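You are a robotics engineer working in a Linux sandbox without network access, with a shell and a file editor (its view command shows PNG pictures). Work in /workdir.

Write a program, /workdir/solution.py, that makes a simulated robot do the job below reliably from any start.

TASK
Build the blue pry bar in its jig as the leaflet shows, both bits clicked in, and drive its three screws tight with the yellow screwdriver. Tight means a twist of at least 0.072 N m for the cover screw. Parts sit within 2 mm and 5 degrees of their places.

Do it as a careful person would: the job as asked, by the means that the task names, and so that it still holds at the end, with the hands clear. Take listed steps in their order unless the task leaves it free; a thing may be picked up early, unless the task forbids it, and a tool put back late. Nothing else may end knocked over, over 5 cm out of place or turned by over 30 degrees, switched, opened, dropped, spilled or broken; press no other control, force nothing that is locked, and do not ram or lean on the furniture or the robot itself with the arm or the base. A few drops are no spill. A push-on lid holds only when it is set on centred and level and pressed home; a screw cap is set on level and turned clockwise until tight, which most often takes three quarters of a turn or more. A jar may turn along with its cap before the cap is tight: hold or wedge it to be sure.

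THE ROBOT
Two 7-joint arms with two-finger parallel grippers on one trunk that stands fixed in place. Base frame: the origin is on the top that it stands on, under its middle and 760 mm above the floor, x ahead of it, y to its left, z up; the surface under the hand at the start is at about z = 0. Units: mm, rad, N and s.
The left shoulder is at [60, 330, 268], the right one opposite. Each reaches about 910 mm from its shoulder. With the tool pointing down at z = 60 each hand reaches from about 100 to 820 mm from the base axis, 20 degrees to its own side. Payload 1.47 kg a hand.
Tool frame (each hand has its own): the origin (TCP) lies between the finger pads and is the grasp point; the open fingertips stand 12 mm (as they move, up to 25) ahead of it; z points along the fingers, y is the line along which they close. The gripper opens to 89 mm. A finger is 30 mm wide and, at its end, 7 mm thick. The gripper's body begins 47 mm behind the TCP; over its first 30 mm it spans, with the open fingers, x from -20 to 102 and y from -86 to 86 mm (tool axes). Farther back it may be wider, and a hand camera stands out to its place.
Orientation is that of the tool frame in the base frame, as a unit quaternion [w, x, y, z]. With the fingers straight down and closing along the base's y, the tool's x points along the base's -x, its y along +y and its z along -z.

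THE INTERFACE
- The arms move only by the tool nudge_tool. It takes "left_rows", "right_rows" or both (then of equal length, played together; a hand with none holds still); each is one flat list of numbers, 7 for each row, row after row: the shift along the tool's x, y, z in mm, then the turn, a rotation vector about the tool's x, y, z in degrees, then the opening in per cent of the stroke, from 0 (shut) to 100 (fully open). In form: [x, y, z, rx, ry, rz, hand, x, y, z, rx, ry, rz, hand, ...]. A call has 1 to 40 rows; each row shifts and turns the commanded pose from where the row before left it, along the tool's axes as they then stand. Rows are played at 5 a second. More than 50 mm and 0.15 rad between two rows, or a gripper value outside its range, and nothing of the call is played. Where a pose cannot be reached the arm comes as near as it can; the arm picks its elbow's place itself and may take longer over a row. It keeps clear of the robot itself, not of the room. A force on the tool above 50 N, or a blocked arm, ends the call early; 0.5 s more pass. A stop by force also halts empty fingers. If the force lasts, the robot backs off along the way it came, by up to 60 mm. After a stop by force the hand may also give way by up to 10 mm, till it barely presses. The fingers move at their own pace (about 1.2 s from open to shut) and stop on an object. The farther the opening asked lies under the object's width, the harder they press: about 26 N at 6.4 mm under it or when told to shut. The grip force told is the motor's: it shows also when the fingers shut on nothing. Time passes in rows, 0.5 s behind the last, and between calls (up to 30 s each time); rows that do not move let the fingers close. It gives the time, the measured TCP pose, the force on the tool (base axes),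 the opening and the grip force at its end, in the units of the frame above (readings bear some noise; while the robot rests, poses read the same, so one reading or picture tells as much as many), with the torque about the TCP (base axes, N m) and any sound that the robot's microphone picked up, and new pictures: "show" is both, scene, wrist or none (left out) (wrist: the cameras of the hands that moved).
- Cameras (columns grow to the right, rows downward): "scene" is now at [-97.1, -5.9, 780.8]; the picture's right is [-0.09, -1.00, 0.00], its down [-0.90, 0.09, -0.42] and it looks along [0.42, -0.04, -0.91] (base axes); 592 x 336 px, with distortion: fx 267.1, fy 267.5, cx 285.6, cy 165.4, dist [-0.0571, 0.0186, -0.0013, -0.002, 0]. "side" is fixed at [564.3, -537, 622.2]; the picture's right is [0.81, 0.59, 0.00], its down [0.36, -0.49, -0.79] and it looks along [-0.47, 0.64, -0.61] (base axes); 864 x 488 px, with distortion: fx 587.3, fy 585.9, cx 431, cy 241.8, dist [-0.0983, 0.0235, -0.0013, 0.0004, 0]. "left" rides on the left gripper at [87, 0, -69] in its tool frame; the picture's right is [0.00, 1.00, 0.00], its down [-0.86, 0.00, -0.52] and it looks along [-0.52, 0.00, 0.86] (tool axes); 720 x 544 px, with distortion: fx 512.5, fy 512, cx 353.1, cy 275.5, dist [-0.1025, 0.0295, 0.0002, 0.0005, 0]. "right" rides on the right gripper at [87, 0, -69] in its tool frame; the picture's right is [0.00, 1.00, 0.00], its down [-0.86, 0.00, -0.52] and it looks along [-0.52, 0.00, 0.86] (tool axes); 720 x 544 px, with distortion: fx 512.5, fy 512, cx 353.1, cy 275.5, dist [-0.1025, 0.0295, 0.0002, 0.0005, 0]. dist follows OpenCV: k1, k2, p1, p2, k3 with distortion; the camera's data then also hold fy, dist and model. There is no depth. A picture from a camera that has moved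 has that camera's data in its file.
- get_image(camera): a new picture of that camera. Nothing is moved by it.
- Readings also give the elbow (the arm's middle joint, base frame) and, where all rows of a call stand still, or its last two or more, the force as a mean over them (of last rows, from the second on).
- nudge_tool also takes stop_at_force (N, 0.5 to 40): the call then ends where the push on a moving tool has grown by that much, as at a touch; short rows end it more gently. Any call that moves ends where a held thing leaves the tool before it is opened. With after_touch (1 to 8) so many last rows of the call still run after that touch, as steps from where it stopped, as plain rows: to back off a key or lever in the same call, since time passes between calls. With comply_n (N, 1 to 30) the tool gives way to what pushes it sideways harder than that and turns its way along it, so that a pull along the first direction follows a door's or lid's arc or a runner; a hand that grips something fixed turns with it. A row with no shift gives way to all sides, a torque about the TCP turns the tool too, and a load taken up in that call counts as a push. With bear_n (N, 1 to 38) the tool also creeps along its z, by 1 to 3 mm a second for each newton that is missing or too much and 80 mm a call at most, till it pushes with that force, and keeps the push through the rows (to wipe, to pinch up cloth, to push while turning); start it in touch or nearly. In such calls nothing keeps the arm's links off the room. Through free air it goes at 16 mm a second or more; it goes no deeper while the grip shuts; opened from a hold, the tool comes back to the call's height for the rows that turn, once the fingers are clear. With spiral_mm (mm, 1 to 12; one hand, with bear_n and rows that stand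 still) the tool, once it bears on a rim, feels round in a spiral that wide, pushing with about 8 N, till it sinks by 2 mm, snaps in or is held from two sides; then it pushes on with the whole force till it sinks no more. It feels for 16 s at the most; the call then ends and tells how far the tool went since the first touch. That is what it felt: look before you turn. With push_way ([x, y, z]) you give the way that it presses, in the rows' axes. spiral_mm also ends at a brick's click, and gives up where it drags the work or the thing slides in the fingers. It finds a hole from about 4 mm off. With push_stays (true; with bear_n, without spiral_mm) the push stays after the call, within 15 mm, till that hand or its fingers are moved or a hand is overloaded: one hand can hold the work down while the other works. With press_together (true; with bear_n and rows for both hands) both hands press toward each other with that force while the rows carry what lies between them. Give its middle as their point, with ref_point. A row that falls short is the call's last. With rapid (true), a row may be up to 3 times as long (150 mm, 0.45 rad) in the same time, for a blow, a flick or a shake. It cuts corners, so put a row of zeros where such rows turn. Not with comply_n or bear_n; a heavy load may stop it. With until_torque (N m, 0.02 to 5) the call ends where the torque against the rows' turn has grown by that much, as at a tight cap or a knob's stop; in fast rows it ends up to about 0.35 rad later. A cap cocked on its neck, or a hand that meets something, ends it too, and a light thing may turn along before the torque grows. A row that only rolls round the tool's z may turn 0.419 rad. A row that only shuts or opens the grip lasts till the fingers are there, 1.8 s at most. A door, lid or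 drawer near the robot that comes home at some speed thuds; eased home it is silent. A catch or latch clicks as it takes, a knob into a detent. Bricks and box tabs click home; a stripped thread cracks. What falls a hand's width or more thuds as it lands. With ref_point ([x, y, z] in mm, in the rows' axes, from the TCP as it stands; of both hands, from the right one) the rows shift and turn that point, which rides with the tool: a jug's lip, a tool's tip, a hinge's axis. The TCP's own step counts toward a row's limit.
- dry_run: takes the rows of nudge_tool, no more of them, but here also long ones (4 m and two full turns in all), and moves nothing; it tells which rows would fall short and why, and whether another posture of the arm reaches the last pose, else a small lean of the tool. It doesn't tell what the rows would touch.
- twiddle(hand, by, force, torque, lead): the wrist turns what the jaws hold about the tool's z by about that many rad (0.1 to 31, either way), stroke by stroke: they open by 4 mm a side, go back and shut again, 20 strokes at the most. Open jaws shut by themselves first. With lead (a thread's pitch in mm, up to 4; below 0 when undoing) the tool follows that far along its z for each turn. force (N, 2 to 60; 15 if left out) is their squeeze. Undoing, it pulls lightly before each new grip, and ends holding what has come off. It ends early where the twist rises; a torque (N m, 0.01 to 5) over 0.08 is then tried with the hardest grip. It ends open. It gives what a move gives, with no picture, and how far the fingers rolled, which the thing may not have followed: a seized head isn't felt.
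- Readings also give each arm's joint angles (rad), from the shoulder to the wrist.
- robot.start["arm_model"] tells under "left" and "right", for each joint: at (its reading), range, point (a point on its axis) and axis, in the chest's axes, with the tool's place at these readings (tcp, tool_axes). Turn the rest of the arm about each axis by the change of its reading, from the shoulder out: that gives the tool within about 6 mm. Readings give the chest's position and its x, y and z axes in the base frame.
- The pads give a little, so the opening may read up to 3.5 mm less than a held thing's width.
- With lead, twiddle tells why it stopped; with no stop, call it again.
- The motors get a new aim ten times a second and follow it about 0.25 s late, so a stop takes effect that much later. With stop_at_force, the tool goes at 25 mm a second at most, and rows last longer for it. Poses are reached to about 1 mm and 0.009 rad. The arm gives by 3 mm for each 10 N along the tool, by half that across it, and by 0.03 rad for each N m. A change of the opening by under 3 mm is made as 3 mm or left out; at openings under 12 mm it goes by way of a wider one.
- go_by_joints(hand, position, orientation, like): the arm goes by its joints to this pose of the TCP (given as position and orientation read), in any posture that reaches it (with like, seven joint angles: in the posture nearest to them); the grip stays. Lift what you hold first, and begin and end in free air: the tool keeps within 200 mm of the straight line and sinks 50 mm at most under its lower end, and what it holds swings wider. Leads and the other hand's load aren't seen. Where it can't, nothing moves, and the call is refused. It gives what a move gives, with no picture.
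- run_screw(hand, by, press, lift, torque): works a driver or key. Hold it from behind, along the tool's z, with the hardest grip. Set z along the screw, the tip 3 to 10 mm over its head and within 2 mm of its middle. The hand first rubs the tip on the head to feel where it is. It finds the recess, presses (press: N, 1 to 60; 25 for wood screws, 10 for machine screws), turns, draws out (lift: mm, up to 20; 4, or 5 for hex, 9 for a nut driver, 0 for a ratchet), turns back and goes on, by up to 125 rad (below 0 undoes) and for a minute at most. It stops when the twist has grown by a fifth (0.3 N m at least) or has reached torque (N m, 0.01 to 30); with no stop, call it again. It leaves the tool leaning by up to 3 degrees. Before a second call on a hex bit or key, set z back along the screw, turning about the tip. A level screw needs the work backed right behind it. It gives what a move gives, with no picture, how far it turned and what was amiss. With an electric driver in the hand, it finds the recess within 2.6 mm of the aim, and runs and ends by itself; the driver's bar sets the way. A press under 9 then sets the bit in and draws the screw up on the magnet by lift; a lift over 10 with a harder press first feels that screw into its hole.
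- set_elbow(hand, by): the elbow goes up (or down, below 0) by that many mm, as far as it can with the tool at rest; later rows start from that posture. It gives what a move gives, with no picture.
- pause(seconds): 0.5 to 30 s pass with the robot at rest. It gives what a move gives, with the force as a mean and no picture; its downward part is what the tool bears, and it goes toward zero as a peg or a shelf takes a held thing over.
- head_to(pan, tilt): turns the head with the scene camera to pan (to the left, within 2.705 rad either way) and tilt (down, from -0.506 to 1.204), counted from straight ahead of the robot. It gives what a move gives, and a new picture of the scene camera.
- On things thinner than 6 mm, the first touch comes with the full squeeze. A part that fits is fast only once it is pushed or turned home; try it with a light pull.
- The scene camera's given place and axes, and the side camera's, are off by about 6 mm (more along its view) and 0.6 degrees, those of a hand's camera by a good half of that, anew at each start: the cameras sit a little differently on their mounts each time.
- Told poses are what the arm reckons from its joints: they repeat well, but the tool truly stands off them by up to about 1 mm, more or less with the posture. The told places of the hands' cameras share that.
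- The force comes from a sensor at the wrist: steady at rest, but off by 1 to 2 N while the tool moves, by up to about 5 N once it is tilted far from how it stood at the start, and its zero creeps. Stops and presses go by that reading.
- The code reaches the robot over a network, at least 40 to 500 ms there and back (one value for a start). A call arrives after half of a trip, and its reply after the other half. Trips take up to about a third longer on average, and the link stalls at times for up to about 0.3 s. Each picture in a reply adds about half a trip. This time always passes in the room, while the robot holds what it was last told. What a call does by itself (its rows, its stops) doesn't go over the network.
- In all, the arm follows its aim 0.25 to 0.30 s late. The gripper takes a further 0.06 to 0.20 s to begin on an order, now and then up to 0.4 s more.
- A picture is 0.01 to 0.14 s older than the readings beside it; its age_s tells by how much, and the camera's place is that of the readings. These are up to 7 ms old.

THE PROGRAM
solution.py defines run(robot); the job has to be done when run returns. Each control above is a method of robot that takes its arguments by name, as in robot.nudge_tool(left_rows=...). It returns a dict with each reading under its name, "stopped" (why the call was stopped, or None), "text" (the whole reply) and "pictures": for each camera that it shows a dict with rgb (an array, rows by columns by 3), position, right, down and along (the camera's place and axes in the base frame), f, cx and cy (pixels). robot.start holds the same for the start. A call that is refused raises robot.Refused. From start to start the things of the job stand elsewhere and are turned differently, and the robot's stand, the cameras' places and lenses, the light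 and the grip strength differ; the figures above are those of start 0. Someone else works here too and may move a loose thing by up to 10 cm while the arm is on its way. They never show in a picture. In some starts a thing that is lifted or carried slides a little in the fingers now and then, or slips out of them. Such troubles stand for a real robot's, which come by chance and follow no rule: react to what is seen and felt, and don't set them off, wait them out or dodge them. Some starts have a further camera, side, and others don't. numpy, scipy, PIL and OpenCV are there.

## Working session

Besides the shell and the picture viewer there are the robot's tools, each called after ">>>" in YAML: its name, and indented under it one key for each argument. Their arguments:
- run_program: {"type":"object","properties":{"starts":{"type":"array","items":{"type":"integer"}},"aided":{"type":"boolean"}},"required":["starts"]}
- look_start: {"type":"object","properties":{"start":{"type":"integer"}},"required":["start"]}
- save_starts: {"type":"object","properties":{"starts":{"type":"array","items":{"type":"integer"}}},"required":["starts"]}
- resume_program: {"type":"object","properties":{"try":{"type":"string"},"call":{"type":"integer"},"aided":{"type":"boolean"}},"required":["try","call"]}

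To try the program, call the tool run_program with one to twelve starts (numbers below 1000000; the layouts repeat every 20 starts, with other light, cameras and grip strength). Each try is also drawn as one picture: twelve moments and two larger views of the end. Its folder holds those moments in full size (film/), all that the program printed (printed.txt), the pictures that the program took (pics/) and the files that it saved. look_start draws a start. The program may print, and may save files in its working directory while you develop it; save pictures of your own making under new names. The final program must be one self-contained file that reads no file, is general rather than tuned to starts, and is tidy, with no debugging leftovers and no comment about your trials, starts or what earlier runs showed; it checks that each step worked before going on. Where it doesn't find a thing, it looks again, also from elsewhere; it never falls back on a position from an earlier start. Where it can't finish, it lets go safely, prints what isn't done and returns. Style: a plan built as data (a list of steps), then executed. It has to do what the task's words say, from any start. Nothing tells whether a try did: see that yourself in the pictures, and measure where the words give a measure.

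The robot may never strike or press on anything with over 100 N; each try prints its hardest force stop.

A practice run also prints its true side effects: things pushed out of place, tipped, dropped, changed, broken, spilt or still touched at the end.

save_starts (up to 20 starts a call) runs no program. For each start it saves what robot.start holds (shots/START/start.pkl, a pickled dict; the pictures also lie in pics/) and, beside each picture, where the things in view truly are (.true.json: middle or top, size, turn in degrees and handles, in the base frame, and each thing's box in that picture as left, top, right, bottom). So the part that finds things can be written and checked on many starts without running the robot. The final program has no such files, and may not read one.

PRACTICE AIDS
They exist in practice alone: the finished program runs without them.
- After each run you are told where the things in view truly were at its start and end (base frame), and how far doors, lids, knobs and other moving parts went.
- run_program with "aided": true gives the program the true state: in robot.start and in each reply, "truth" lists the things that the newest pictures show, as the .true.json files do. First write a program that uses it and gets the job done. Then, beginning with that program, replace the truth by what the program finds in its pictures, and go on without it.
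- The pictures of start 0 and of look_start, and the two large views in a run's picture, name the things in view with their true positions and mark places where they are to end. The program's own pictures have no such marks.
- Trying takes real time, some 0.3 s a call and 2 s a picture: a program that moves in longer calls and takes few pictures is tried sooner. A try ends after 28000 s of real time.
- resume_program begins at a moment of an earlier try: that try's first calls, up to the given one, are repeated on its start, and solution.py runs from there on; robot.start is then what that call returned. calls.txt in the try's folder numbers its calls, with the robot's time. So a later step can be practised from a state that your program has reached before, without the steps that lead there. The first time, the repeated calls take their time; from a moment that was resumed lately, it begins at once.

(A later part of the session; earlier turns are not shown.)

```bash
cd /workdir/dev && cat m_motion.py m_grasp.py logwrap.py
```

```text
# ---------------------------------------------------------------- moving a hand

class Trouble(Exception):
    """A step did not work."""


FLIP = np.diag([1., -1., -1.])
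SHOULDERS = {'left': np.array([60., 330., 268.]), 'right': np.array([60., -330., 268.])}
MOUNT = pose((87, 0, -69), rot('y', -31.17) @ rot('z', 90))
STROKE = 88.9
HAND_CORNERS = [(x, side * y, z) for x, y, z in ((-15, 25, 25), (15, 25, 25), (-20, 86, -47), (20, 86, -47), (102, 25, -47))
                for side in (-1, 1)]
NEARBY = sorted(offsets((60, 6), (60, 6), None, None, None, None)[:, :3], key=norm)
LANDING = np.diag([.35] * 3 + [.13] * 3) ** 2


def pointing_down(yaw, lean=0.):
    """Tool axes with the camera toward yaw; lean swings the fingers toward that side."""
    return rot('z', yaw) @ rot('y', -lean) @ FLIP


def heading(R):
    """The yaw of pointing_down that is nearest to these tool axes."""
    _, _, z, w = Rotation.from_matrix(R @ FLIP).as_quat()
    return wrap(np.degrees(2 * np.arctan2(z, w)))


class Hand:
    """One arm. Rows count from the commanded pose, which is not told, so it is kept here as aim.

    load names the thing in its fingers, held is that thing's pose in the tool frame, source the pose it lay at.
    """

    def __init__(self, robot, name):
        self.robot, self.name, self.shoulder = robot, name, SHOULDERS[name]
        self.side = 1 if name == 'left' else -1
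        self.mount, self.tint, self.opening = MOUNT, None, STROKE
        self.load = self.held = self.source = None
        self.parked, self.leaflet = False, np.inf
        self.read(robot.start)
        self.reset()

    def read(self, reply):
        w, x, y, z = reply[self.name + '_orientation']
        self.at = pose(reply[self.name + '_position'], Rotation.from_quat([x, y, z, w]).as_matrix())
        self.gap = reply[self.name + '_finger_gap']
        self.force = np.array(reply[self.name + '_wrist_force'])
        self.joints = np.array(reply[self.name + '_joint angles'])
        self.reply = reply

    def radius(self, p):
        return float(norm((p - self.shoulder)[:2]))

    def station(self, way, radius, z):
        """The pose, fingers down, at this bearing toward the hand's own side and this radius from its shoulder."""
        return flat(*self.shoulder[:2], z, way * self.side) @ pose((radius, 0, 0), FLIP)

    def twist(self, T):
        """How far the camera's side is turned from pointing away from the shoulder."""
        return wrap(heading(T[:3, :3]) - bearing(T[:3, 3] - self.shoulder))

    def room(self, *poses):
        """About how many mm the arm has to spare at the worst of these poses."""
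        spare = []
        for T in poses:
            tcp, body, wrist, camera = carry(T, [(0, 0, 0), (0, 0, -130), (0, 0, -247), (102, 0, -69)])
            x, _, z = carry(T, HAND_CORNERS).T
            other = (body - self.shoulder * (1, -1, 1))[:2]
            spare += [self.radius(body) - np.interp(tcp[2], (45, 105, 210), (194, 178, 154)),
                      self.radius(wrist) - np.interp(wrist[2], (190, 290, 457), (215, 185, 150)),
                      norm(other) - np.interp(abs(other[1]), (15, 70), (169, 144)) - np.interp(tcp[2], (105, 210), (0, 28)),
                      (self.leaflet + .72 * z - x).min(),
                      min(norm((camera - self.shoulder * (1, y, 1))[:2]) for y in (-1, 1)) - 110,
                      norm(camera[:2]) - 100, norm(body[:2]) - 125, 715 - self.radius(wrist), 2 * (168 - abs(self.twist(T))),
                      640 - np.hypot(self.radius(wrist) - 76, wrist[2] - self.shoulder[2]), wrist[2] - 120]
        return float(min(spare))

    def eased(self, T):
        """T, shifted over the bench no farther than it takes to leave the arm some room."""
        return next((pose(shift) @ T for shift in NEARBY if self.room(pose(shift) @ T) > 2), T)

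    def posture(self, T):
        """Joint angles near those that reach T with the elbow up."""
        out = T[:3, 3] - 247 * T[:3, 2] - self.shoulder
        r, z = norm(out[:2]) - 76, out[2]
        d = np.clip(np.hypot(r, z), 150, 640)
        lift = np.pi / 2 - np.arctan2(z, r) - np.arccos((297.7 ** 2 + d * d - 351.2 ** 2) / (2 * 297.7 * d)) - .177
        bend = np.arccos((d * d - 297.7 ** 2 - 351.2 ** 2) / (2 * 297.7 * 351.2)) + .4
        roll = np.radians(np.clip(self.twist(T), -170, 170))
        return [float(a) for a in (-self.side * np.radians(bearing(out)), lift, 0, bend, 0, np.pi - lift - bend, self.side * roll)]

    def path(self, A, B, step=45., swing=8.):
        """Poses on the straight way from A to B, turning the way round that the wrist allows."""
        ends = [bearing(T[:3, 3] - self.shoulder) + self.twist(T) for T in (A, B)]
        if abs(ends[1] - ends[0]) > 345:
            ends[1] = ends[0] + wrap(ends[1] - ends[0])
        first, last = (rot('z', -h) @ T[:3, :3] for h, T in zip(ends, (A, B)))
        tilt, shift = turn_of(last @ first.T), B[:3, 3] - A[:3, 3]
        n = int(np.ceil(max(1, norm(shift) / step, (abs(ends[1] - ends[0]) + norm(tilt)) / swing)))
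        return [pose(A[:3, 3] + shift * t, rot('z', ends[0] + (ends[1] - ends[0]) * t) @ turn(tilt * t) @ first)
                for t in np.arange(1, n + 1) / n]

    def rows(self, start, poses):
        rows = []
        for T in poses:
            D = inv(start) @ T
            rows += [*D[:3, 3], *turn_of(D[:3, :3]), 100 * self.opening / STROKE]
            start = T
        return {self.name + '_rows': [float(v) for v in rows]}

    def play(self, poses, free=True, **options):
        """Plays up to 40 poses and says whether the last was reached; free means that nothing is touched."""
        start, goal = self.aim, poses[-1]
        self.read(self.robot.nudge_tool(**self.rows(start, poses), **options))
        stopped = self.reply['stopped'] or 'out of reach' in self.reply['text']
        if stopped:
            way = unit(goal[:3, 3] - start[:3, 3])
            goal = pose(way * ((self.at - goal)[:3, 3] @ way)) @ goal
            self.doubt[:3, :3] += 2 * np.outer(way, way)
        self.follow(goal, free and not stopped)
        if 'now the measured' in self.reply['text']:
            self.reset()
        return not stopped

    def follow(self, goal, weigh):
        """Takes goal as the new aim; a Kalman filter mends it from where the tool came to rest."""
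        shift = (goal - self.aim)[:3, 3]
        F = np.eye(6)
        F[:3, 3:] = np.radians(np.cross(np.eye(3), shift)).T
        self.aim, self.doubt = goal, F @ self.doubt @ F.T + LANDING / 300
        miss = np.r_[(self.at - goal)[:3, 3], turn_of(self.at[:3, :3] @ goal[:3, :3].T)]
        if norm(miss[:3]) > 3 or norm(miss[3:]) > 1.5:
            self.reset()
        elif weigh and norm(shift) > 1:
            gain = self.doubt @ np.linalg.inv(self.doubt + LANDING)
            self.doubt = self.doubt - gain @ self.doubt
            mend = gain @ miss
            self.aim = pose(goal[:3, 3] + mend[:3], turn(mend[3:]) @ goal[:3, :3])

    def reset(self):
        self.aim, self.doubt = self.at, 2 * LANDING

    def go(self, *goals, step=45., swing=8., **options):
        """Goes through these poses in straight lines."""
        poses = []
        for goal in goals:
            poses += self.path(poses[-1] if poses else self.aim, goal, step, swing)
        poses.append(poses[-1])
        while poses:
            part, poses = poses[:40], poses[40:]
            if not self.play(part, **({} if poses else options)):
                raise Trouble(f'the {self.name} hand stopped short: {self.reply["stopped"] or "out of reach"}')

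    def feel(self, goal, force, step=1.2):
        """Goes slowly toward goal until it touches something; gives how many mm short it came to rest."""
        shift = goal[:3, 3] - self.aim[:3, 3]
        self.play(self.path(self.aim, goal, max(step, norm(shift) / 38)) + [goal], False, stop_at_force=force)
        return float((goal - self.at)[:3, 3] @ unit(shift))

    def land(self, goal, point, within):
        """Rises a little and comes down again, till this point of the tool is so near its place at goal."""
        for _ in range(8):
            miss = (carry(goal, point) - carry(self.at, point)) * (1, 1, 0)
            if norm(miss) < within:
                return
            aim = pose(.7 * miss) @ self.aim
            self.go(raised(aim, 2), aim)

    def swing_to(self, T):
        """Goes to T by the joints, elbow up; for high, free air only."""
        x, y, z, w = Rotation.from_matrix(T[:3, :3]).as_quat()
        self.read(self.robot.go_by_joints(hand=self.name, position=[float(v) for v in T[:3, 3]],
                                          orientation=[float(v) for v in (w, x, y, z)], like=self.posture(T)))
        self.reset()

    def unwind(self):
        """Rolls the wrist half way back from wherever a turn has left it."""
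        roll = self.side * np.degrees(self.joints[6]) / 2
        self.play([self.aim @ pose(R=rot('z', roll * t)) for t in (.2, .4, .6, .8, 1, 1)])

    def grip(self, opening):
        self.opening = opening
        self.play([self.aim] * 2, False)

    def let_go(self, margin):
        self.grip(min(self.gap + margin, STROKE))
        self.load = None

    def view(self):
        return View(self.reply['pictures'][self.name], self.at, self.gap, self.mount, self.tint)

    def look(self, *goals):
        self.go(*goals or [self.aim], show='wrist')
        return self.view()


# ---------------------------------------------------------------- gripping a thing that lies anyhow

Grip = namedtuple('Grip', 'thing tool width margin bite usual')
FINGER_RIM = np.array([(x, 0, 0) for x in steps(15, 1.5)] + [(x, 0, z) for x in (-15, 15) for z in np.arange(-30, 0, 1.5)])


def squared(shape, T, y):
    """The pose of a round thing, turned about its axis till its y is nearest to this direction."""
    axis, y = shape.middle[:3, 0], y @ T[:3, :3]
    return T @ pose(R=turn(shape.round * axis * bearing((y[1], np.cross((0, 1, 0), y) @ axis))))


@lru_cache
def hand_points(width, margin):
    """Points that the hand takes up as it shuts on this width, from so much wider; the origin is at the fingertips."""
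    xs, ys = np.linspace(-1, 1, 13) * (14 + margin / 3), width / 2 + np.linspace(1.5, 7 + margin / 1.5, 5)
    return np.array([(x, side * (y + 3 * (z < -15)), z) for x in xs for y in ys for side in (-1, 1) for z in (0, -6, -16, -32)]
                    + [(x, y, -66) for x in range(-20, 105, 10) for y in range(-85, 86, 10)])


def between_pads(shape, T):
    """For the thing at T in the fingertips' frame: how deep the pads take it, and its least and greatest y there."""
    points = carry(T, shape.points)
    x, y, z = points[(abs(points[:, 0]) < 15) & ((points[:, 2] < 0) | (not shape.round))].T
    if not len(x):
        return -np.inf, 0, 0
    deep = np.minimum(14.5 - abs(x), -1.5 - z)
    return min(deep[abs(y - side) < .25].max() for side in (y.min(), y.max())), y.min(), y.max()


def fingertip_poses(shape, T, part):
    """Where the fingertips might go, as (the thing's pose, theirs, whether the part is usually held so)."""
    M = T @ shape.middle
    yaws = bearing(M[:3, 0]) + np.arange(0, 360, 90 if abs(M[2, 0]) < .8 else 30)
    step = max(1, shape.length / 25)
    for yaw in yaws:
        S = squared(shape, T, pointing_down(yaw + 180)[:, 1])
        for lean in (-15, 0, 20, 40):
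            for x in steps(15 + shape.length / 3, step):
                F = pose(M[:3, 3], pointing_down(yaw, lean)) @ pose((x, 0, 0))
                points = carry(inv(F) @ T, shape.points)
                zs = points[abs(points[:, 0]) < 15, 2]
                for z in {min(zs.min() + 7, zs.max() + 2), zs.max() + 2} if len(zs) else ():
                    yield S, F @ pose((0, 0, z)), False
        if part and S[2, 2] > .75 and (part.kind == 'screw' or yaw == yaws[0]):
            for x in np.arange(*part.span, step):
                for flip in (0, 180):
                    yield S, S @ pose((x, 0, part.hold[1]), pointing_down(flip)), True


def grips(shape, T, part, ground):
    """Each way to grip the thing at T with the hand clear of the ground."""
    over = ground.clearance(carry(T, shape.points))
    T = raised(T, -over * (abs(over) < 1.5))
    for S, F, usual in fingertip_poses(shape, T, part):
        bite, low, high = between_pads(shape, inv(F) @ T)
        if bite < .3 or high - low > 62:
            continue
        F = F @ pose((0, (low + high) / 2, 0))
        for margin in (12, 6):
            back = np.r_[0:5:.5, 5:12, 12:30:3]
            blocked = ground.clearance(carry(F, hand_points(round(high - low), margin)) - back[:, None, None] * F[:3, 2]) < 0
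            if blocked[-1]:
                continue
            back = back[back > back[blocked].max(initial=-1)][0]
            bite, first, last = between_pads(shape, raised(inv(F) @ T, back))
            if bite > .3 and last - first > high - low - 5:
                yield Grip(S, F @ pose((0, 0, -max(0, back - 1) - finger_reach(last - first))), last - first, margin, bite, usual)


def second_grasp(part, held, width):
    """The usual grasp, moved clear of the fingers that have the part on its side or upside down; else None."""
    screw = part.kind == 'screw'
    if 'bit' in part.kind or angle(held[:3, 2], -UP) < (65 if screw else 100):
        return None
    x, _, z = carry(inv(held), FINGER_RIM + finger_reach(width) * UP).T
    xs, depth = np.arange(*part.span), part.hold[1] - 1.5 * screw
    clear = np.hypot((abs(x - xs[:, None]) - 15).clip(0), (depth - z).clip(0)).min(1) > (1.3 if screw else 4)
    if clear.any():
        return pose((min(xs[clear], key=lambda x: abs(x - part.hold[0])), 0, depth + finger_reach(part.width)), FLIP)


def strokes(shape, T, ground):
    """Each way for the shut fingers to push the thing toward open ground, as (worth, the tool's first pose, the push)."""
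    points = carry(T, shape.points[:200])
    patch = offsets((21, 3), (21, 3), None, None, None, None)[:, :3] + points.mean(0)
    for way, length, (yaw, deep, wide) in product(range(0, 360, 15), (15, 30), ((0, 15, 7), (90, 7, 15))):
        frame, R = flat(*points.mean(0)[:2], 0, way), pointing_down(way + yaw)
        shifts = np.outer(np.linspace(0, length, 10), frame[:3, 0])[:, None]
        struck = (ground.clearance((points + shifts)[..., None, :]) < -2).any(0).mean()
        heights = ground.heights[tuple(ground.cells(patch + shifts[-1]))]
        crowded = (heights > heights[len(patch) // 2] + 2).mean()
        x, y, z = carry(inv(frame), points).T
        for side in steps(shape.length / 2 + 8, 2 + shape.length / 12):
            ahead = abs(y - side) < wide - 2
            if ahead.any():
                start = carry(frame, (x[ahead].min() - deep - 3, side, 0))
                floor = .8 - ground.clearance(start + hand_points(0, 3) @ R.T + shifts).min()
                catch = z[ahead & (x < x[ahead].min() + 5)].max() - floor
                if catch > 1.8:
                    worth = 2 * min(catch, 5) + 5 * ahead.mean() - 20 * struck - 30 * crowded
                    yield worth, pose(start + (floor + finger_reach(0)) * UP, R), shifts[-1, 0]


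# ---- dev logging
import pickle as _pk, base64 as _b64, time as _time
RESUME = None
SKIP = ()
class _Log:
    def __init__(s, robot):
        s._r = robot; s.start = robot.start; s.Refused = robot.Refused; s.n = 0; s.f = open('replies.txt', 'w')
    def __getattr__(s, name):
        fn = getattr(s._r, name)
        def call(**kw):
            s.n += 1
            brief = {k: (v if 'rows' not in k else '%d rows, last %s' % (len(v) // 7, np.round(v[-7:], 1).tolist())) for k, v in kw.items()}
            s.f.write('#%d %s %s\n' % (s.n, name, brief))
            try:
                r = fn(**kw)
            except s.Refused as e:
                s.f.write('REFUSED %s\n' % e); s.f.flush(); raise
            s.f.write(r['text'] + '\n'); s.f.flush()
            for l in r['text'].split('\n'):
                if 'heard' in l: dbg('HEARD', l)
            if r.get('pictures'):
                d = dict(r); d['pictures'] = {c: dict(p, rgb=cv2.imencode('.png', p['rgb'])[1]) for c, p in r['pictures'].items()}
                d['mounts'] = {h.name: h.mount for h in _HANDS}; d['tints'] = {h.name: h.tint for h in _HANDS}
                d['state'] = _state(_JOB[0]) if _JOB else None
                _pk.dump(d, open('v%03d.pkl' % s.n, 'wb'))
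            if 'truth' in r: s.truth = r['truth'] or s.truth
            return r
        return call
_HANDS = []; _JOB = []
_DBG = open('dbg.txt', 'w')
def dbg(*items):
    def text(v):
        if isinstance(v, np.ndarray) and v.shape == (4, 4):
            return '[%s|%s]' % (' '.join('%.1f' % x for x in v[:3, 3]), ' '.join('%.1f' % x for x in Rotation.from_matrix(v[:3, :3]).as_euler('xyz', degrees=True)))
        if isinstance(v, np.ndarray): return str(v.round(1).tolist())
        return '%.2f' % v if isinstance(v, float) else str(v)
    print('#%d' % LOG.n, *map(text, items), file=_DBG, flush=True)


def _state(job):
    d = {k: v for k, v in vars(job).items() if k not in ('left', 'right', 'robot', 'hand', 'surveyed', 'tried', 'earlier')}
    return dict(job=d, hand=job.hand and job.hand.name,
                hands={h.name: {k: v for k, v in vars(h).items() if k not in ('robot', 'reply')} for h in (job.left, job.right)})
_init0 = Hand.__init__
def _init(self, *a):
    _init0(self, *a); _HANDS.append(self)
Hand.__init__ = _init
_carry0 = carry_out
_STEP = [0]
def carry_out(job, *step):
    k = _STEP[0]; _STEP[0] += 1
    _JOB[:] = [job]
    if RESUME:
        st = _pk.loads(_b64.b64decode(RESUME))
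        if k < st['step']: return None
        if k == st['step']:
            vars(job).update(st['job']); LOG.n = st['call']
            for h in (job.left, job.right): vars(h).update(st['hands'][h.name])
            job.hand = st['hand'] and getattr(job, st['hand'])
    if k in SKIP: return None
    _pk.dump(dict(_state(job), step=k, call=LOG.n), open('state%02d.pkl' % k, 'wb'))
    dbg('== step', k, step[1:] or step[0].__name__, 'cpu %.0f' % _time.process_time())
    return _carry0(job, *step)
_run0 = run
def run(robot):
    r = _Log(robot); r.truth = robot.start.get('truth')
    globals()['LOG'] = r
    try:
        _run0(r)
    except Exception as e:
        import traceback
        dbg(traceback.format_exc()); print('CRASH', repr(e)[:200])
```

```bash
cd /workdir/dev && sed -n 1,520p m_job.py
```

```text
# ---------------------------------------------------------------- the job

class Part:
    """How a part is handled.

    seat: its pose in the bar's frame; onto: the parts that it is lined up with; hold: where along it and how high
    the fingertips go; span: where along it they may go; width: what they grip; drop: how far over its seat it is
    let go; lead: how far over its seat it may first touch; rests: the heights at which a small part lies on the
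    bench, on the board or in its holder.
    """

    def __init__(self, kind, seat, onto, hold, span, width, drop, lead, rests=()):
        self.kind, self.shape, self.seat, self.onto = kind, SHAPES[kind], seat, onto
        self.hold, self.span, self.width, self.drop, self.lead, self.rests = hold, span, width, drop, lead, rests

    def grasp(self, yaw):
        return pose((self.hold[0], 0, self.hold[1] + finger_reach(self.width)), pointing_down(yaw))


PLATES = ('back plate', 'core', 'cover plate')
BIT = ((-3, -3.8), (-9, 4), 7.3, .8, 1.5, (3.2, 11.2, 19.2))
SCREW = ((0, 10.5), (-9, 10), 8.8)
PARTS = {
    'back plate': Part('back plate', flat(0, 0, 0), (), (0, -3), (-20, 29), 22, 0., 7.5),
    'core': Part('core', flat(0, 0, 4), PLATES[:1], (8, -2), (-20, 29), 22, 2., 11.3),
    'red bit': Part('red bit', flat(POCKETS[0], 0, 13), ('core',), *BIT),
    'green bit': Part('green bit', flat(POCKETS[1], 0, 13, 180), ('core',), *BIT),
    'cover plate': Part('cover plate', flat(0, 0, 10), PLATES[:2], (0, -2.3), (-20, 29), 22, 2.3, 5.3),
    'clip': Part('clip', flat(PINS[0], 0, 13), PLATES, (14, .8), (6, 37), 11.6, 0., 2.6, (0, 8, 16)),
    'rear screw': Part('screw', flat(SCREW_HOLES[0], 0, 5), ('cover plate', 'clip'), *SCREW, 1.5, 9.5, (0, 10)),
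    'middle screw': Part('screw', flat(SCREW_HOLES[1], 0, 5), PLATES[1:], *SCREW, 1., 8, (0, 10)),
    'front screw': Part('screw', flat(SCREW_HOLES[2], 0, 5), PLATES[1:], *SCREW, 1., 8, (0, 10)),
}
BAR = pose((-13.4, 0, 22))
CLICK_DEPTH, BIT_AIM = 4.6, -.25
PECKS = [(0, 0), (0, 0), (1.1, 0), (-1.1, 0), (0, 1), (0, -1), (2.2, 0), (-2.2, 0)]
BENCH = (60, 420, -560, 380)
STATIONS = [(-45, 325), (45, 330), (128, 450)]
LEVELS = {'jig': [0], 'screwdriver': [15.5], 'screw': [16, 25]}
CARRY, TRAVEL, HIGH = 82., 105., 390.
DRIVER_GRASPS = {'left': pose((84, 0, 14), pointing_down(0)), 'right': pose((42, 0, 14), pointing_down(0)),
                 'butt': pose((30, 0, 0), rot('y', 90) @ rot('z', 180))}
DRIVER_WIDTH, DRIVER_HEIGHT = 31., 240.
MEETING = np.array([270., 0., 190.])
TWIST = .12


def at_height(T, z):
    return raised(T, z - T[2, 3])


def levelled(T):
    return flat(*T[:3, 3], bearing(T[:3, 0]))


def around(T, reach):
    return (T[0, 3] - reach, T[0, 3] + reach, T[1, 3] - reach, T[1, 3] + reach)


def apart(A, B):
    return float(norm((A - B)[:2, 3]))


def from_jig(jig, points):
    """How far these points lie from the jig's foot, seen from above."""
    return norm((abs(carry(inv(jig), points)[..., :2]) - (110, 33)).clip(0))


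def driver_outline(T):
    """Points along the lying screwdriver, and the room that it and the fingers at its neck need there."""
    return [(carry(T, (x, 0, 0)), 22 if x < 65 else 34 if x < 105 else 9) for x in range(0, 205, 10)]


def need(condition, trouble):
    if not condition:
        raise Trouble(trouble)


class Job:
    def __init__(self, robot):
        self.left, self.right = Hand(robot, 'left'), Hand(robot, 'right')
        self.robot, self.hand = robot, None
        self.surveyed, self.surveys, self.emptied = [], 0, {}
        self.jig, self.built, self.slid = None, {}, np.zeros(3)
        self.tried, self.missed, self.turned, self.driver_home = [], [], {}, None
        self.board, self.earlier, self.doubts, self.fumbles = None, [], Counter(), 0

    # ---- hands

    def free_hands(self):
        return [hand for hand in (self.left, self.right) if not hand.load]

    def other(self, hand):
        return self.left if hand is self.right else self.right

    def swing_by(self, hand, stations):
        """Rises and swings round the shoulder, elbow up."""
        if hand.aim[2, 3] < HIGH - 90:
            inward = unit((hand.shoulder - hand.aim[:3, 3]) * (1, 1, 0)) * max(0, hand.radius(hand.aim[:3, 3]) - 540)
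            hand.go(hand.eased(at_height(hand.aim, max(hand.aim[2, 3], CARRY))),
                    *(hand.eased(at_height(pose(inward) @ hand.aim, z)) for z in (210, HIGH - 60) if z > hand.aim[2, 3]))
        for way, radius in stations:
            hand.swing_to(hand.station(way, radius, HIGH))

    def park(self, hand):
        """Takes the hand out of the other's way; with the screwdriver in it, it stays low over the bench."""
        if hand is self.hand:
            self.hand = None
        if hand.load and not hand.parked:
            hand.go(at_height(hand.aim, DRIVER_HEIGHT), hand.station(30, 310, DRIVER_HEIGHT), step=30)
        elif not hand.parked:
            way = hand.side * bearing(hand.aim[:3, 3] - hand.shoulder)
            self.swing_by(hand, [s for s in STATIONS if s[0] > way - 30])
        hand.parked = True

    def use(self, hand):
        """Parks the other hand and brings this one over the bench."""
        self.park(self.other(hand))
        if hand is not self.hand:
            if not hand.load:
                self.swing_by(hand, STATIONS[hand.parked::-1])
            self.hand, hand.parked = hand, False

    def travel(self, T, height=TRAVEL):
        """Poses that lead to T over everything on the bench."""
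        hand = self.hand
        way = [at_height(P, max(P[2, 3], height)) for P in (hand.aim, T)]
        if hand.room(*hand.path(*way)) < min(-2, hand.room(hand.aim, T) - 2):
            way = map(hand.eased, (way[0], *hand.path(*way)))
        return *way, T

    def beside(self, T, by):
        """T shifted along the line of its fingers, to the side where the arm has more room."""
        return self.hand.eased(max((T @ pose((0, y, 0)) for y in (-by, by)), key=self.hand.room))

    # ---- looking

    def survey(self, places=None):
        """Pictures of the whole bench, from these places or from other ones each time."""
        hand = self.hand
        x, y = [(290, -40), (290, -40), (260, 10), (305, -10), (270, -65)][self.surveys % 5]
        self.surveys += 1
        hand.opening = 0 if hand.load else STROKE
        places = places or [pose((x, y + dy * hand.side, 320), pointing_down(180, 25)) for dy in (225, 40, -145)]
        if hand.aim[2, 3] < DRIVER_HEIGHT:
            hand.go(hand.eased(at_height(hand.aim, DRIVER_HEIGHT if hand.load else 200)))
        hand.swing_to(places[0])
        self.surveyed, self.emptied = [hand.look(T) for T in places], {}
        for view in self.surveyed if hand.load else ():
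            view.blinds.append((SHAPES[hand.load], view.tool @ hand.held))
        return self.surveyed

    def check_camera(self, name):
        """Measures how the hand's camera is mounted and how it shows colours."""
        hand = getattr(self, name)
        self.use(hand)
        views = self.survey()
        mount, share = calibrate(views)
        dbg('calibrated', hand.name, share, inv(MOUNT) @ mount)
        need(share > .4, f'the {name} camera does not show its fingers')
        hand.mount, hand.tint = mount, tint_of(views)
        for view in views:
            view.camera, view.tint = view.tool @ hand.mount, hand.tint
        self.left.leaflet = self.right.leaflet = find_leaflet(views)
        dbg('leaflet', hand.leaflet)

    def note_bench(self):
        """Keeps pictures of the bench, against which a small thing shows once it has fallen."""
        self.use(self.right)
        self.earlier.insert(0, self.survey() if self.built else self.overview())

    def overview(self):
        self.use(self.hand or self.right)
        return self.surveyed or self.survey()

    def assembly(self, without=None):
        """The jig with all that is in it, as one shape."""
        shape = Shape()
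        shape.spots = SHAPES['jig'].spots
        shape.add(SHAPES['jig'], np.eye(4))
        for name, T in self.built.items():
            if name != without:
                shape.add(PARTS[name].shape, T)
            if name in ('core', 'cover plate'):
                shape.spots = [(colour, carry(T, spots)) for colour, spots in SHAPES[name].spots] + shape.spots[-1:]
        return shape

    def sighted(self, kind, views, area=BENCH):
        """Where a loose thing of this kind may be, as (score, pose); what several pictures show comes first."""
        levels = LEVELS.get(kind, [6, 18, 34])
        area = (area[0], min(area[1], self.right.leaflet - 5), *area[2:])
        if kind == 'screw':
            found = [find_heads(view, area, levels) for view in views]
        else:
            shape = self.assembly() if kind == 'jig' else SHAPES[kind]
            found = [find_shape(view, shape, area, levels) for view in views]
        placed = [T for name, seat in self.built.items() if PARTS[name].kind == kind
                  for T in (self.jig @ seat, self.emptied.get(name, self.jig @ seat))]
        ranked = [(score + sum(max([s * np.exp(-(norm((U - T)[:3, 3]) / 7) ** 2) for s, U in others], default=0)
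                               for others in found), T)
                  for score, T in sum(found, []) if all(apart(T, P) > 14 for P in placed)]
        return distinct(sorted(((score / 2, T) for score, T in ranked), key=lambda f: -f[0]), 6, 14)

    def sight(self, kind):
        """As sighted, in the survey; where that shows nothing clearly, the other hand looks as well."""
        found = self.sighted(kind, self.overview())
        if not found or found[0][0] < .5:
            self.use(self.other(self.hand))
            found = sorted(found + self.sighted(kind, self.survey()), key=lambda f: -f[0])
        dbg(kind, 'survey', *sum(found[:4], ()))
        need(found and found[0][0] > .2, f'the {kind} is not in sight')
        return found

    def find_jig(self):
        views = self.overview()
        found = self.sighted('jig', views)
        if self.jig is not None:
            stayed = [settle(view, self.assembly(), self.jig) for view in views]
            found = sorted(found + [(min(3 * score, max(score, .55)), T) for score, T in stayed], key=lambda f: -f[0])
        dbg('jig', *sum(found[:2], ()))
        need(found and found[0][0] > .5, 'the jig is not in sight')
        self.jig = at_height(levelled(found[0][1]), 0)

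    def see_jig(self, views, others=()):
        """Measures the jig again near its last place."""
        whole = self.assembly()
        T = views[-1].search(whole, self.jig, offsets((5, .7), (5, .7), None, None, None, (2, .5)), 2, others)[0]
        T, share = refine(views, whole, at_height(levelled(T), 0), (3, 3, 1.5, .2, .2, 2), others)
        dbg('  jig', share, T)
        need(share > .35, 'the jig is not where it was')
        self.jig = T

    # ---- making room

    def seat(self, name):
        """Where the part is to go, by the parts that it is lined up with."""
        part = PARTS[name]
        seats = [self.built[n] @ inv(PARTS[n].seat) @ part.seat for n in part.onto] or [BAR @ part.seat]
        return self.jig @ flat(*np.mean(seats, 0)[:2, 3], (BAR @ part.seat)[2, 3], bearing(np.mean(seats, 0)[:3, 0]))

    def ways(self, name, T, jig):
        """Each way to take the part at T and set it in: (mm to spare, hand, its pose, the grasp in its frame)."""
        part = PARTS[name]
        sources = [flat(*T[:3, 3], yaw) for yaw in (0, 90, 180, 270)] if part.kind == 'screw' else [levelled(T)]
        return [(hand.room(S @ grasp, jig @ BAR @ part.seat @ grasp), hand, S, grasp)
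                for hand in (self.left, self.right) for S in sources for grasp in map(part.grasp, (0, 180))]

    def obstacles(self, with_driver):
        """Points on the bench that the jig must keep away from, and by how much."""
        views = self.overview()
        things = [(p, 8) for p in carry(find_board(views, BENCH)[1], SHAPES['board'].edges[:, :3])]
        things += [(T[:3, 3], 22) for score, T in self.sighted('screw', views) if score > .6]
        things += [((self.right.leaflet, y, 0), 25) for y in range(BENCH[2], BENCH[3], 10)]
        for _, T in self.sighted('screwdriver', views)[:with_driver]:
            things += driver_outline(T)
        points, margins = map(np.array, zip(*things))
        clear = from_jig(self.jig, points) > 0
        return points[clear], margins[clear]

    def free_shift(self, spare, obstacles):
        """The shortest slide of the jig that leaves the arms some room and brings it no nearer to anything."""
        points, margins = obstacles
        least = np.minimum(margins, from_jig(self.jig, points) - 2)
        for wanted, shift in product((12, 5), sorted(offsets((120, 4), (120, 4), None, None, None, None)[:, :3], key=norm)):
            if all((from_jig(pose(t * shift) @ self.jig, points) >= least).all() for t in (1, .75, .5, .25)):
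                if spare(pose(shift) @ self.jig, wanted):
                    return shift

    def make_room(self, name=None, T=None):
        """Slides the jig, if need be, to where the screws and this part can be brought over their seats."""
        at_source = name and max(hand.room(S @ grasp) for _, hand, S, grasp in self.ways(name, T, self.jig))

        def spare(jig, margin):
            holes = carry(jig @ BAR, [(x, 0, 0) for x in SCREW_HOLES])
            nearest = min(norm((holes - centre)[:, :2]).min() - radius for centre, radius in
                          ((self.right.shoulder, 165), (self.left.shoulder, 220), (np.zeros(3), 135)))
            return nearest > margin and (not name or max(w[0] for w in self.ways(name, T, jig)) > min(margin / 2, at_source - 1))

        for _ in range(4):
            if spare(self.jig, -1):
                return
            obstacles = self.obstacles(True)
            shift = self.free_shift(spare, obstacles)
            dbg('shift', shift)
            if shift is None:
                need(self.free_shift(spare, self.obstacles(False)) is not None, 'there is no room to work at the jig')
                self.set_driver_aside()
            else:
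                self.slide_jig(shift, obstacles[0])
        raise Trouble('the jig does not come to where there is room')

    def slide_jig(self, shift, points):
        """Grips the jig across its foot and slides it along the bench."""
        def merit(way):
            hand, x, lean, grasp = way
            ends = [T @ grasp for T in (self.jig, pose(shift) @ self.jig)]
            beside = np.vstack([carry(T, [(dx, y, 18) for dx in (-12, 12) for y in (-48, 48)]) for T in ends])
            clear = norm(beside[:, None, :2] - points[:, :2]).min()
            return min(hand.room(*ends), 20) + min(clear, 25) - .1 * abs(x) - .2 * lean + 3 * (hand is self.hand)

        hand, _, _, grasp = max(((hand, x, lean, pose((x, 0, 5 + .26 * lean), pointing_down(yaw, lean)) @ pose((0, 0, -finger_reach(66))))
                                 for hand in self.free_hands() for x in (-92, -50, 0, 50, 92)
                                 for lean in (0, 20) for yaw in (0, 180)), key=merit)
        self.use(hand)
        dbg('slide', hand.name, grasp, hand.room(self.jig @ grasp))
        hand.opening = STROKE
        self.see_jig([hand.look(*self.travel(raised(self.jig @ grasp, 70)))])
        goal = levelled(self.jig) @ grasp
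        hand.opening = 80
        hand.go(raised(goal, 25))
        need(hand.feel(goal, 5, 2) < 3, 'a finger met something beside the jig')
        hand.grip(0)
        need(abs(hand.gap - 65) < 4, 'the fingers missed the jig')
        start = hand.at
        hand.go(raised(hand.aim, 3.5), step=1.8)
        short = hand.feel(pose(shift) @ hand.aim, 20, 2.5)
        dbg('  slid', short, hand.force, hand.gap, hand.reply['stopped'])
        hand.go(at_height(hand.aim, start[2, 3] + .5), step=1.8)
        moved_by = (hand.at - start)[:3, 3] * (1, 1, 0)
        self.jig, self.slid = pose(moved_by) @ self.jig, self.slid + moved_by
        hand.grip(80)
        hand.go(raised(hand.aim, 25), step=8)
        hand.opening = STROKE
        self.see_jig([hand.look(raised(hand.aim, 45))])
        need(short < max(10, norm(shift) / 2), 'the jig met something')

    def slide_jig_back(self):
        """Undoes the jig's slide where that was long or took it to the screwdriver's place."""
        in_the_way = self.driver_home is not None and any(from_jig(self.jig, p) < room - 4
                                                          for p, room in driver_outline(self.driver_home))
        if norm(self.slid) > (12 if in_the_way else 35):
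            self.slide_jig(-self.slid, self.obstacles(not self.right.load)[0])

    # ---- parts

    def choose(self, name, T):
        """The way to handle the part that has room, sees the bar, clears the jig and has not failed yet."""
        def merit(way):
            room, hand, S, grasp = way
            inward = -(PARTS[name].seat @ grasp)[0, 0] * PARTS[name].seat[0, 3] / 10
            tips = carry(S @ grasp, [(x, y, 25) for x in (-15, 15) for y in (-17, 17)])
            twist = abs(hand.twist(self.seat(name) @ grasp))
            return (min(room, 25) + 8 * (hand is self.hand) + inward + 2 * min(from_jig(self.jig, tips).min(), 6)
                    - twist / 20 - 9 * self.failures(name, hand, S @ grasp))

        _, hand, S, grasp = max(self.ways(name, T, self.jig), key=merit)
        self.use(hand)
        return S, grasp

    def likeliest(self, kind, found):
        """The best of these (score, pose), counting less what has led to nothing; it is noted as such until it is confirmed."""
        T = max(found, key=lambda f: f[0] * .5 ** sum(k == kind and apart(U, f[1]) < 12 for k, U in self.missed))[1]
        self.missed.append((kind, T))
        return T

    def failures(self, name, hand, G):
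        return sum(n == name and h is hand and apart(G, U) < 25 and angle(U[:3, 0], G[:3, 0]) < 15 for n, h, U in self.tried)

    def locate(self, name):
        """Finds the part and looks at it closely from two sides; gives its pose and the grasp in its frame."""
        part = PARTS[name]
        round_ = part.kind == 'screw'
        T = self.likeliest(part.kind, self.sight(part.kind))
        for _ in range(3):
            self.make_room(name, T)
            aimed, grasp = self.choose(name, T)
            hand = self.hand
            dbg('  hand', hand.name, heading((aimed @ grasp)[:3, :3]), hand.room(aimed @ grasp, self.seat(name) @ grasp))
            hand.opening = STROKE
            over = at_height(aimed @ grasp @ pose((10 if part.width > 20 else -30, 0, 0)), TRAVEL)
            first = hand.look(*self.travel(self.beside(over, 40)))
            found = self.sighted(part.kind, [first], around(T, 110 if part.width > 20 else 60))
            dbg('  first', *sum(found[:2], ()))
            need(found and found[0][0] > .3, f'the {name} is not where it was')
            T = max(found, key=lambda f: f[0] * (1.5 if round_ and apart(f[1], aimed) < 16 else 1))[1]
            T = pose(T[:3, 3], aimed[:3, :3]) if round_ else T
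            if apart(T, aimed) < 20 and angle(T[:3, 0], aimed[:3, 0]) < 20:
                break
        self.tried.append((name, hand, T @ grasp))
        hand.opening = part.width + 20
        second = hand.look(raised(levelled(T) @ grasp, 35))
        sight = unit(first.camera[:3, 3] - T[:3, 3])
        shape, sigma = (SHAPES['head'], (3, 3, 3, .01, .01, .01)) if round_ else (part.shape, (3, 3, 3, 1, 3 if part.width > 20 else .01, 3))
        T, share = max((refine([first, second], shape, pose(sight * d) @ T, sigma) for d in steps(20, 2)), key=lambda t: t[1])
        dbg('  second', share, T)
        need(share > .35, f'the {name} is not where it was')
        self.missed.pop()
        rest = min(part.rests, key=lambda z: abs(z - T[2, 3]), default=np.inf)
        if abs(rest - T[2, 3]) < 3.2:
            sight = second.camera[:3, 3] - T[:3, 3]
            T = refine([first, second], shape, pose(sight * (rest - T[2, 3]) / sight[2]) @ T, (3, 3, .25, *sigma[3:]))[0]
            dbg('  rests', T)
        return (levelled(T) if angle(T[:3, 2], UP) < 2.5 else T), grasp

    def pick_up(self, name, T, goal, width, margin):
        """Comes down over the thing at T, grips it and lifts it a little. A screw's tube is wider than its head."""
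        hand = self.hand
        hand.opening = width + margin
        hand.go(goal @ pose((0, 0, -16)))
        short = hand.feel(goal, 4)
        need(short < 3.5, f'a finger met something at the {name}')
        held = inv(hand.at) @ T
        hand.grip(0)
        if width == SCREW[2] and hand.gap > width + .15:
            hand.grip(width + margin)
            hand.go(raised(hand.at, 1.5))
            held = inv(hand.at) @ T
            hand.grip(0)
        dbg('  gripped', short, hand.gap, hand.force, hand.at)
        need(abs(hand.gap - width) < max(2.2, width / 8), f'the fingers missed the {name}')
        held[1, 3] = (inv(goal) @ T)[1, 3]
        hand.load, hand.held, hand.source = name, held, T
        hand.go(raised(hand.aim, 15), step=5)

    def see_held(self, view):
        """Measures how the part sits in the fingers."""
        hand, part = self.hand, PARTS[self.hand.load]
        need(abs(hand.gap - part.width) < 2.2, f'the {hand.load} has left the fingers')
        if 'bit' in part.kind:
            shift, share = band_shift(view, part.kind.split()[0], view.tool @ hand.held)
            T = view.tool @ hand.held @ pose((shift, 0, 0))
        else:
            sigma = (3, .5, .5, .5, 1, 1) if part.width > 20 else (3, .5, .3, .5, .5, .01 if part.kind == 'screw' else 1)
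            T = view.search(part.shape, view.tool @ hand.held, offsets((8, .3), (.6, .3), None, None, None, None), 1)[0]
            T, share = refine([view], part.shape, T, sigma, reaches=(3, 2, 2))
        dbg('  held', share, inv(hand.held) @ inv(view.tool) @ T, hand.gap)
        need(share > (.15 if 'bit' in part.kind else .3), f'the {hand.load} has turned in the fingers')
        hand.held = inv(view.tool) @ T

    def set_in(self, name):
        """Lowers the part into its seat; where it meets a rim, looks again and tries a little to the side."""
        part, hand = PARTS[name], self.hand
        drift, longer = np.zeros(3), 0
        hand.go(*self.travel(raised(self.seat(name) @ inv(hand.held), 30), CARRY), step=30)
        for x, y in PECKS:
            view = hand.look(raised(self.seat(name) @ inv(hand.held), part.lead + 16))
            self.see_held(view)
            self.see_jig([view], [(part.shape, view.tool @ hand.held)])
            goal = pose(-drift) @ self.seat(name) @ pose((x + BIT_AIM * ('bit' in name), y, 0)) @ inv(hand.held)
            hand.go(raised(goal, part.lead + 3))
            dbg('  hover off', inv(raised(goal, part.lead + 3)) @ hand.at)
            short = hand.feel(raised(goal, part.drop - .5), 3.5)
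            dbg('  short', short, hand.force, hand.reply['stopped'], inv(goal) @ hand.at)
            if short < (4 if part.kind == 'screw' else 1.9):
                hand.let_go(8)
                hand.go(raised(hand.aim, 20), step=7)
                return
            drift = (hand.at - goal)[:3, 3] * (.8, .8, 0)
            early = (hand.at - goal)[2, 3] - part.lead
            if part.kind == 'screw' and -1 < longer + early < 3.5:
                hand.held, longer = hand.held @ pose((0, 0, -early)), longer + early
        raise Trouble(f'the {name} does not go into its seat')

    def grasp_at(self, name, T):
        """The part's grasp at T that has room and needs the least turn from where the hand is."""
        hand = self.hand
        return max((T @ PARTS[name].grasp(yaw) for yaw in (0, 180)), key=lambda G: hand.room(G) - angle(G[:3, 0], hand.aim[:3, 0]))

    def over(self, name):
        """A pose from which the hand's camera sees the part's seat well."""
        grasp = self.grasp_at(name, self.seat(name))
        return self.hand.eased(at_height(grasp @ pose((0 if PARTS[name].width > 20 else -25, 0, 0)), TRAVEL - 10))

    def seated(self, name):
        """Looks from two sides whether the part sits where it should, and if so notes its place."""
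        part, hand, over = PARTS[name], self.hand, self.over(name)
        hand.opening = STROKE
        views = [hand.look(*self.travel(self.beside(over, 45), CARRY)), hand.look(over)]
        self.see_jig(views, [(part.shape, self.seat(name))])
        rest = [(self.assembly(), self.jig)]
        sigma = (1.5, 1.5, 2, .01, .01, .01) if part.kind == 'screw' else (1.5, 1.5, 2, 1, 1, 2)
        T, share = max((refine(views, part.shape, raised(self.seat(name), dz), sigma, rest) for dz in (0, 2, 4)), key=lambda t: t[1])
        off, colour = inv(self.seat(name)) @ T, colour_score(views[1], part.shape, T)
        dbg('  placed', share, colour, off, inv(self.jig @ BAR @ part.seat) @ T)
        if (share > .3 and colour > .45 and norm(off[:2, 3]) < 1.9 and abs(off[2, 3]) < (3.5 if part.width < 10 else 1.8)
                and norm(turn_of(off[:3, :3])) < 5):
            self.built[name] = at_height(levelled(inv(self.jig) @ T), (BAR @ part.seat)[2, 3])
        return name in self.built

    def fit(self, name):
        """Takes the part from where it lies ready or, after a mishap or two vain looks, from wherever it is."""
        part = PARTS[name]
        self.doubts[name] += 1
        if self.doubts[name] < 3:
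            T, grasp = self.locate(name)
            self.doubts[name] = 2
            self.pick_up(name, T, raised(T @ grasp, 2.7 * (name == 'back plate' and abs(T[2, 3] - 16) > 1.5)), part.width, 10)
            self.emptied[name] = T
        else:
            self.use(max(self.ways(name, self.seat(name), self.jig), key=lambda w: min(w[0], 20) + 5 * (w[1] is self.hand))[1])
            if self.seated(name):
                return
            self.retrieve(name)
        self.set_in(name)
        need(self.seated(name), f'the {name} is not in its seat')

    def bit_offset(self, name):
        """How far the bit lies toward its tip from the middle of its pocket, by its band and the pocket's dots."""
        self.hand.opening = STROKE
        view = self.hand.look(*self.travel(self.over(name), CARRY))
        self.see_jig([view])
        colour, seat = name.split()[0], self.seat(name)
        return (colour_middle(view, colour, seat @ pose((-3.05, 0, 3.2)), 6, (-1, 0, 1))
                - colour_middle(view, colour, seat @ pose((0, 0, -3)), 4.5, (-8.3, -7.6, -6.9, 6.9, 7.6, 8.3)))

    def shift_bit(self, name, by):
        """Takes the bit where it lies on its pocket and sets it down so much nearer its tip."""
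        part, hand, seat = PARTS[name], self.hand, self.seat(name)
        goal = raised(self.grasp_at(name, seat), part.drop)
        hand.opening = part.width + 10
        hand.go(raised(goal, 25), raised(goal, 8))
        need(hand.feel(raised(goal, -1), 3.5) < 3.5, f'a finger met something at the {name}')
        hand.grip(0)
        dbg('  regrip', hand.gap, inv(goal) @ hand.at)
        start = hand.at
        if hand.gap > 3:
            hand.land(pose(by * seat[:3, 0]) @ hand.at, np.zeros(3), .3)
        dbg('  shifted', by, hand.gap, (hand.at - start)[:3, 3] @ seat[:3, :3])
```

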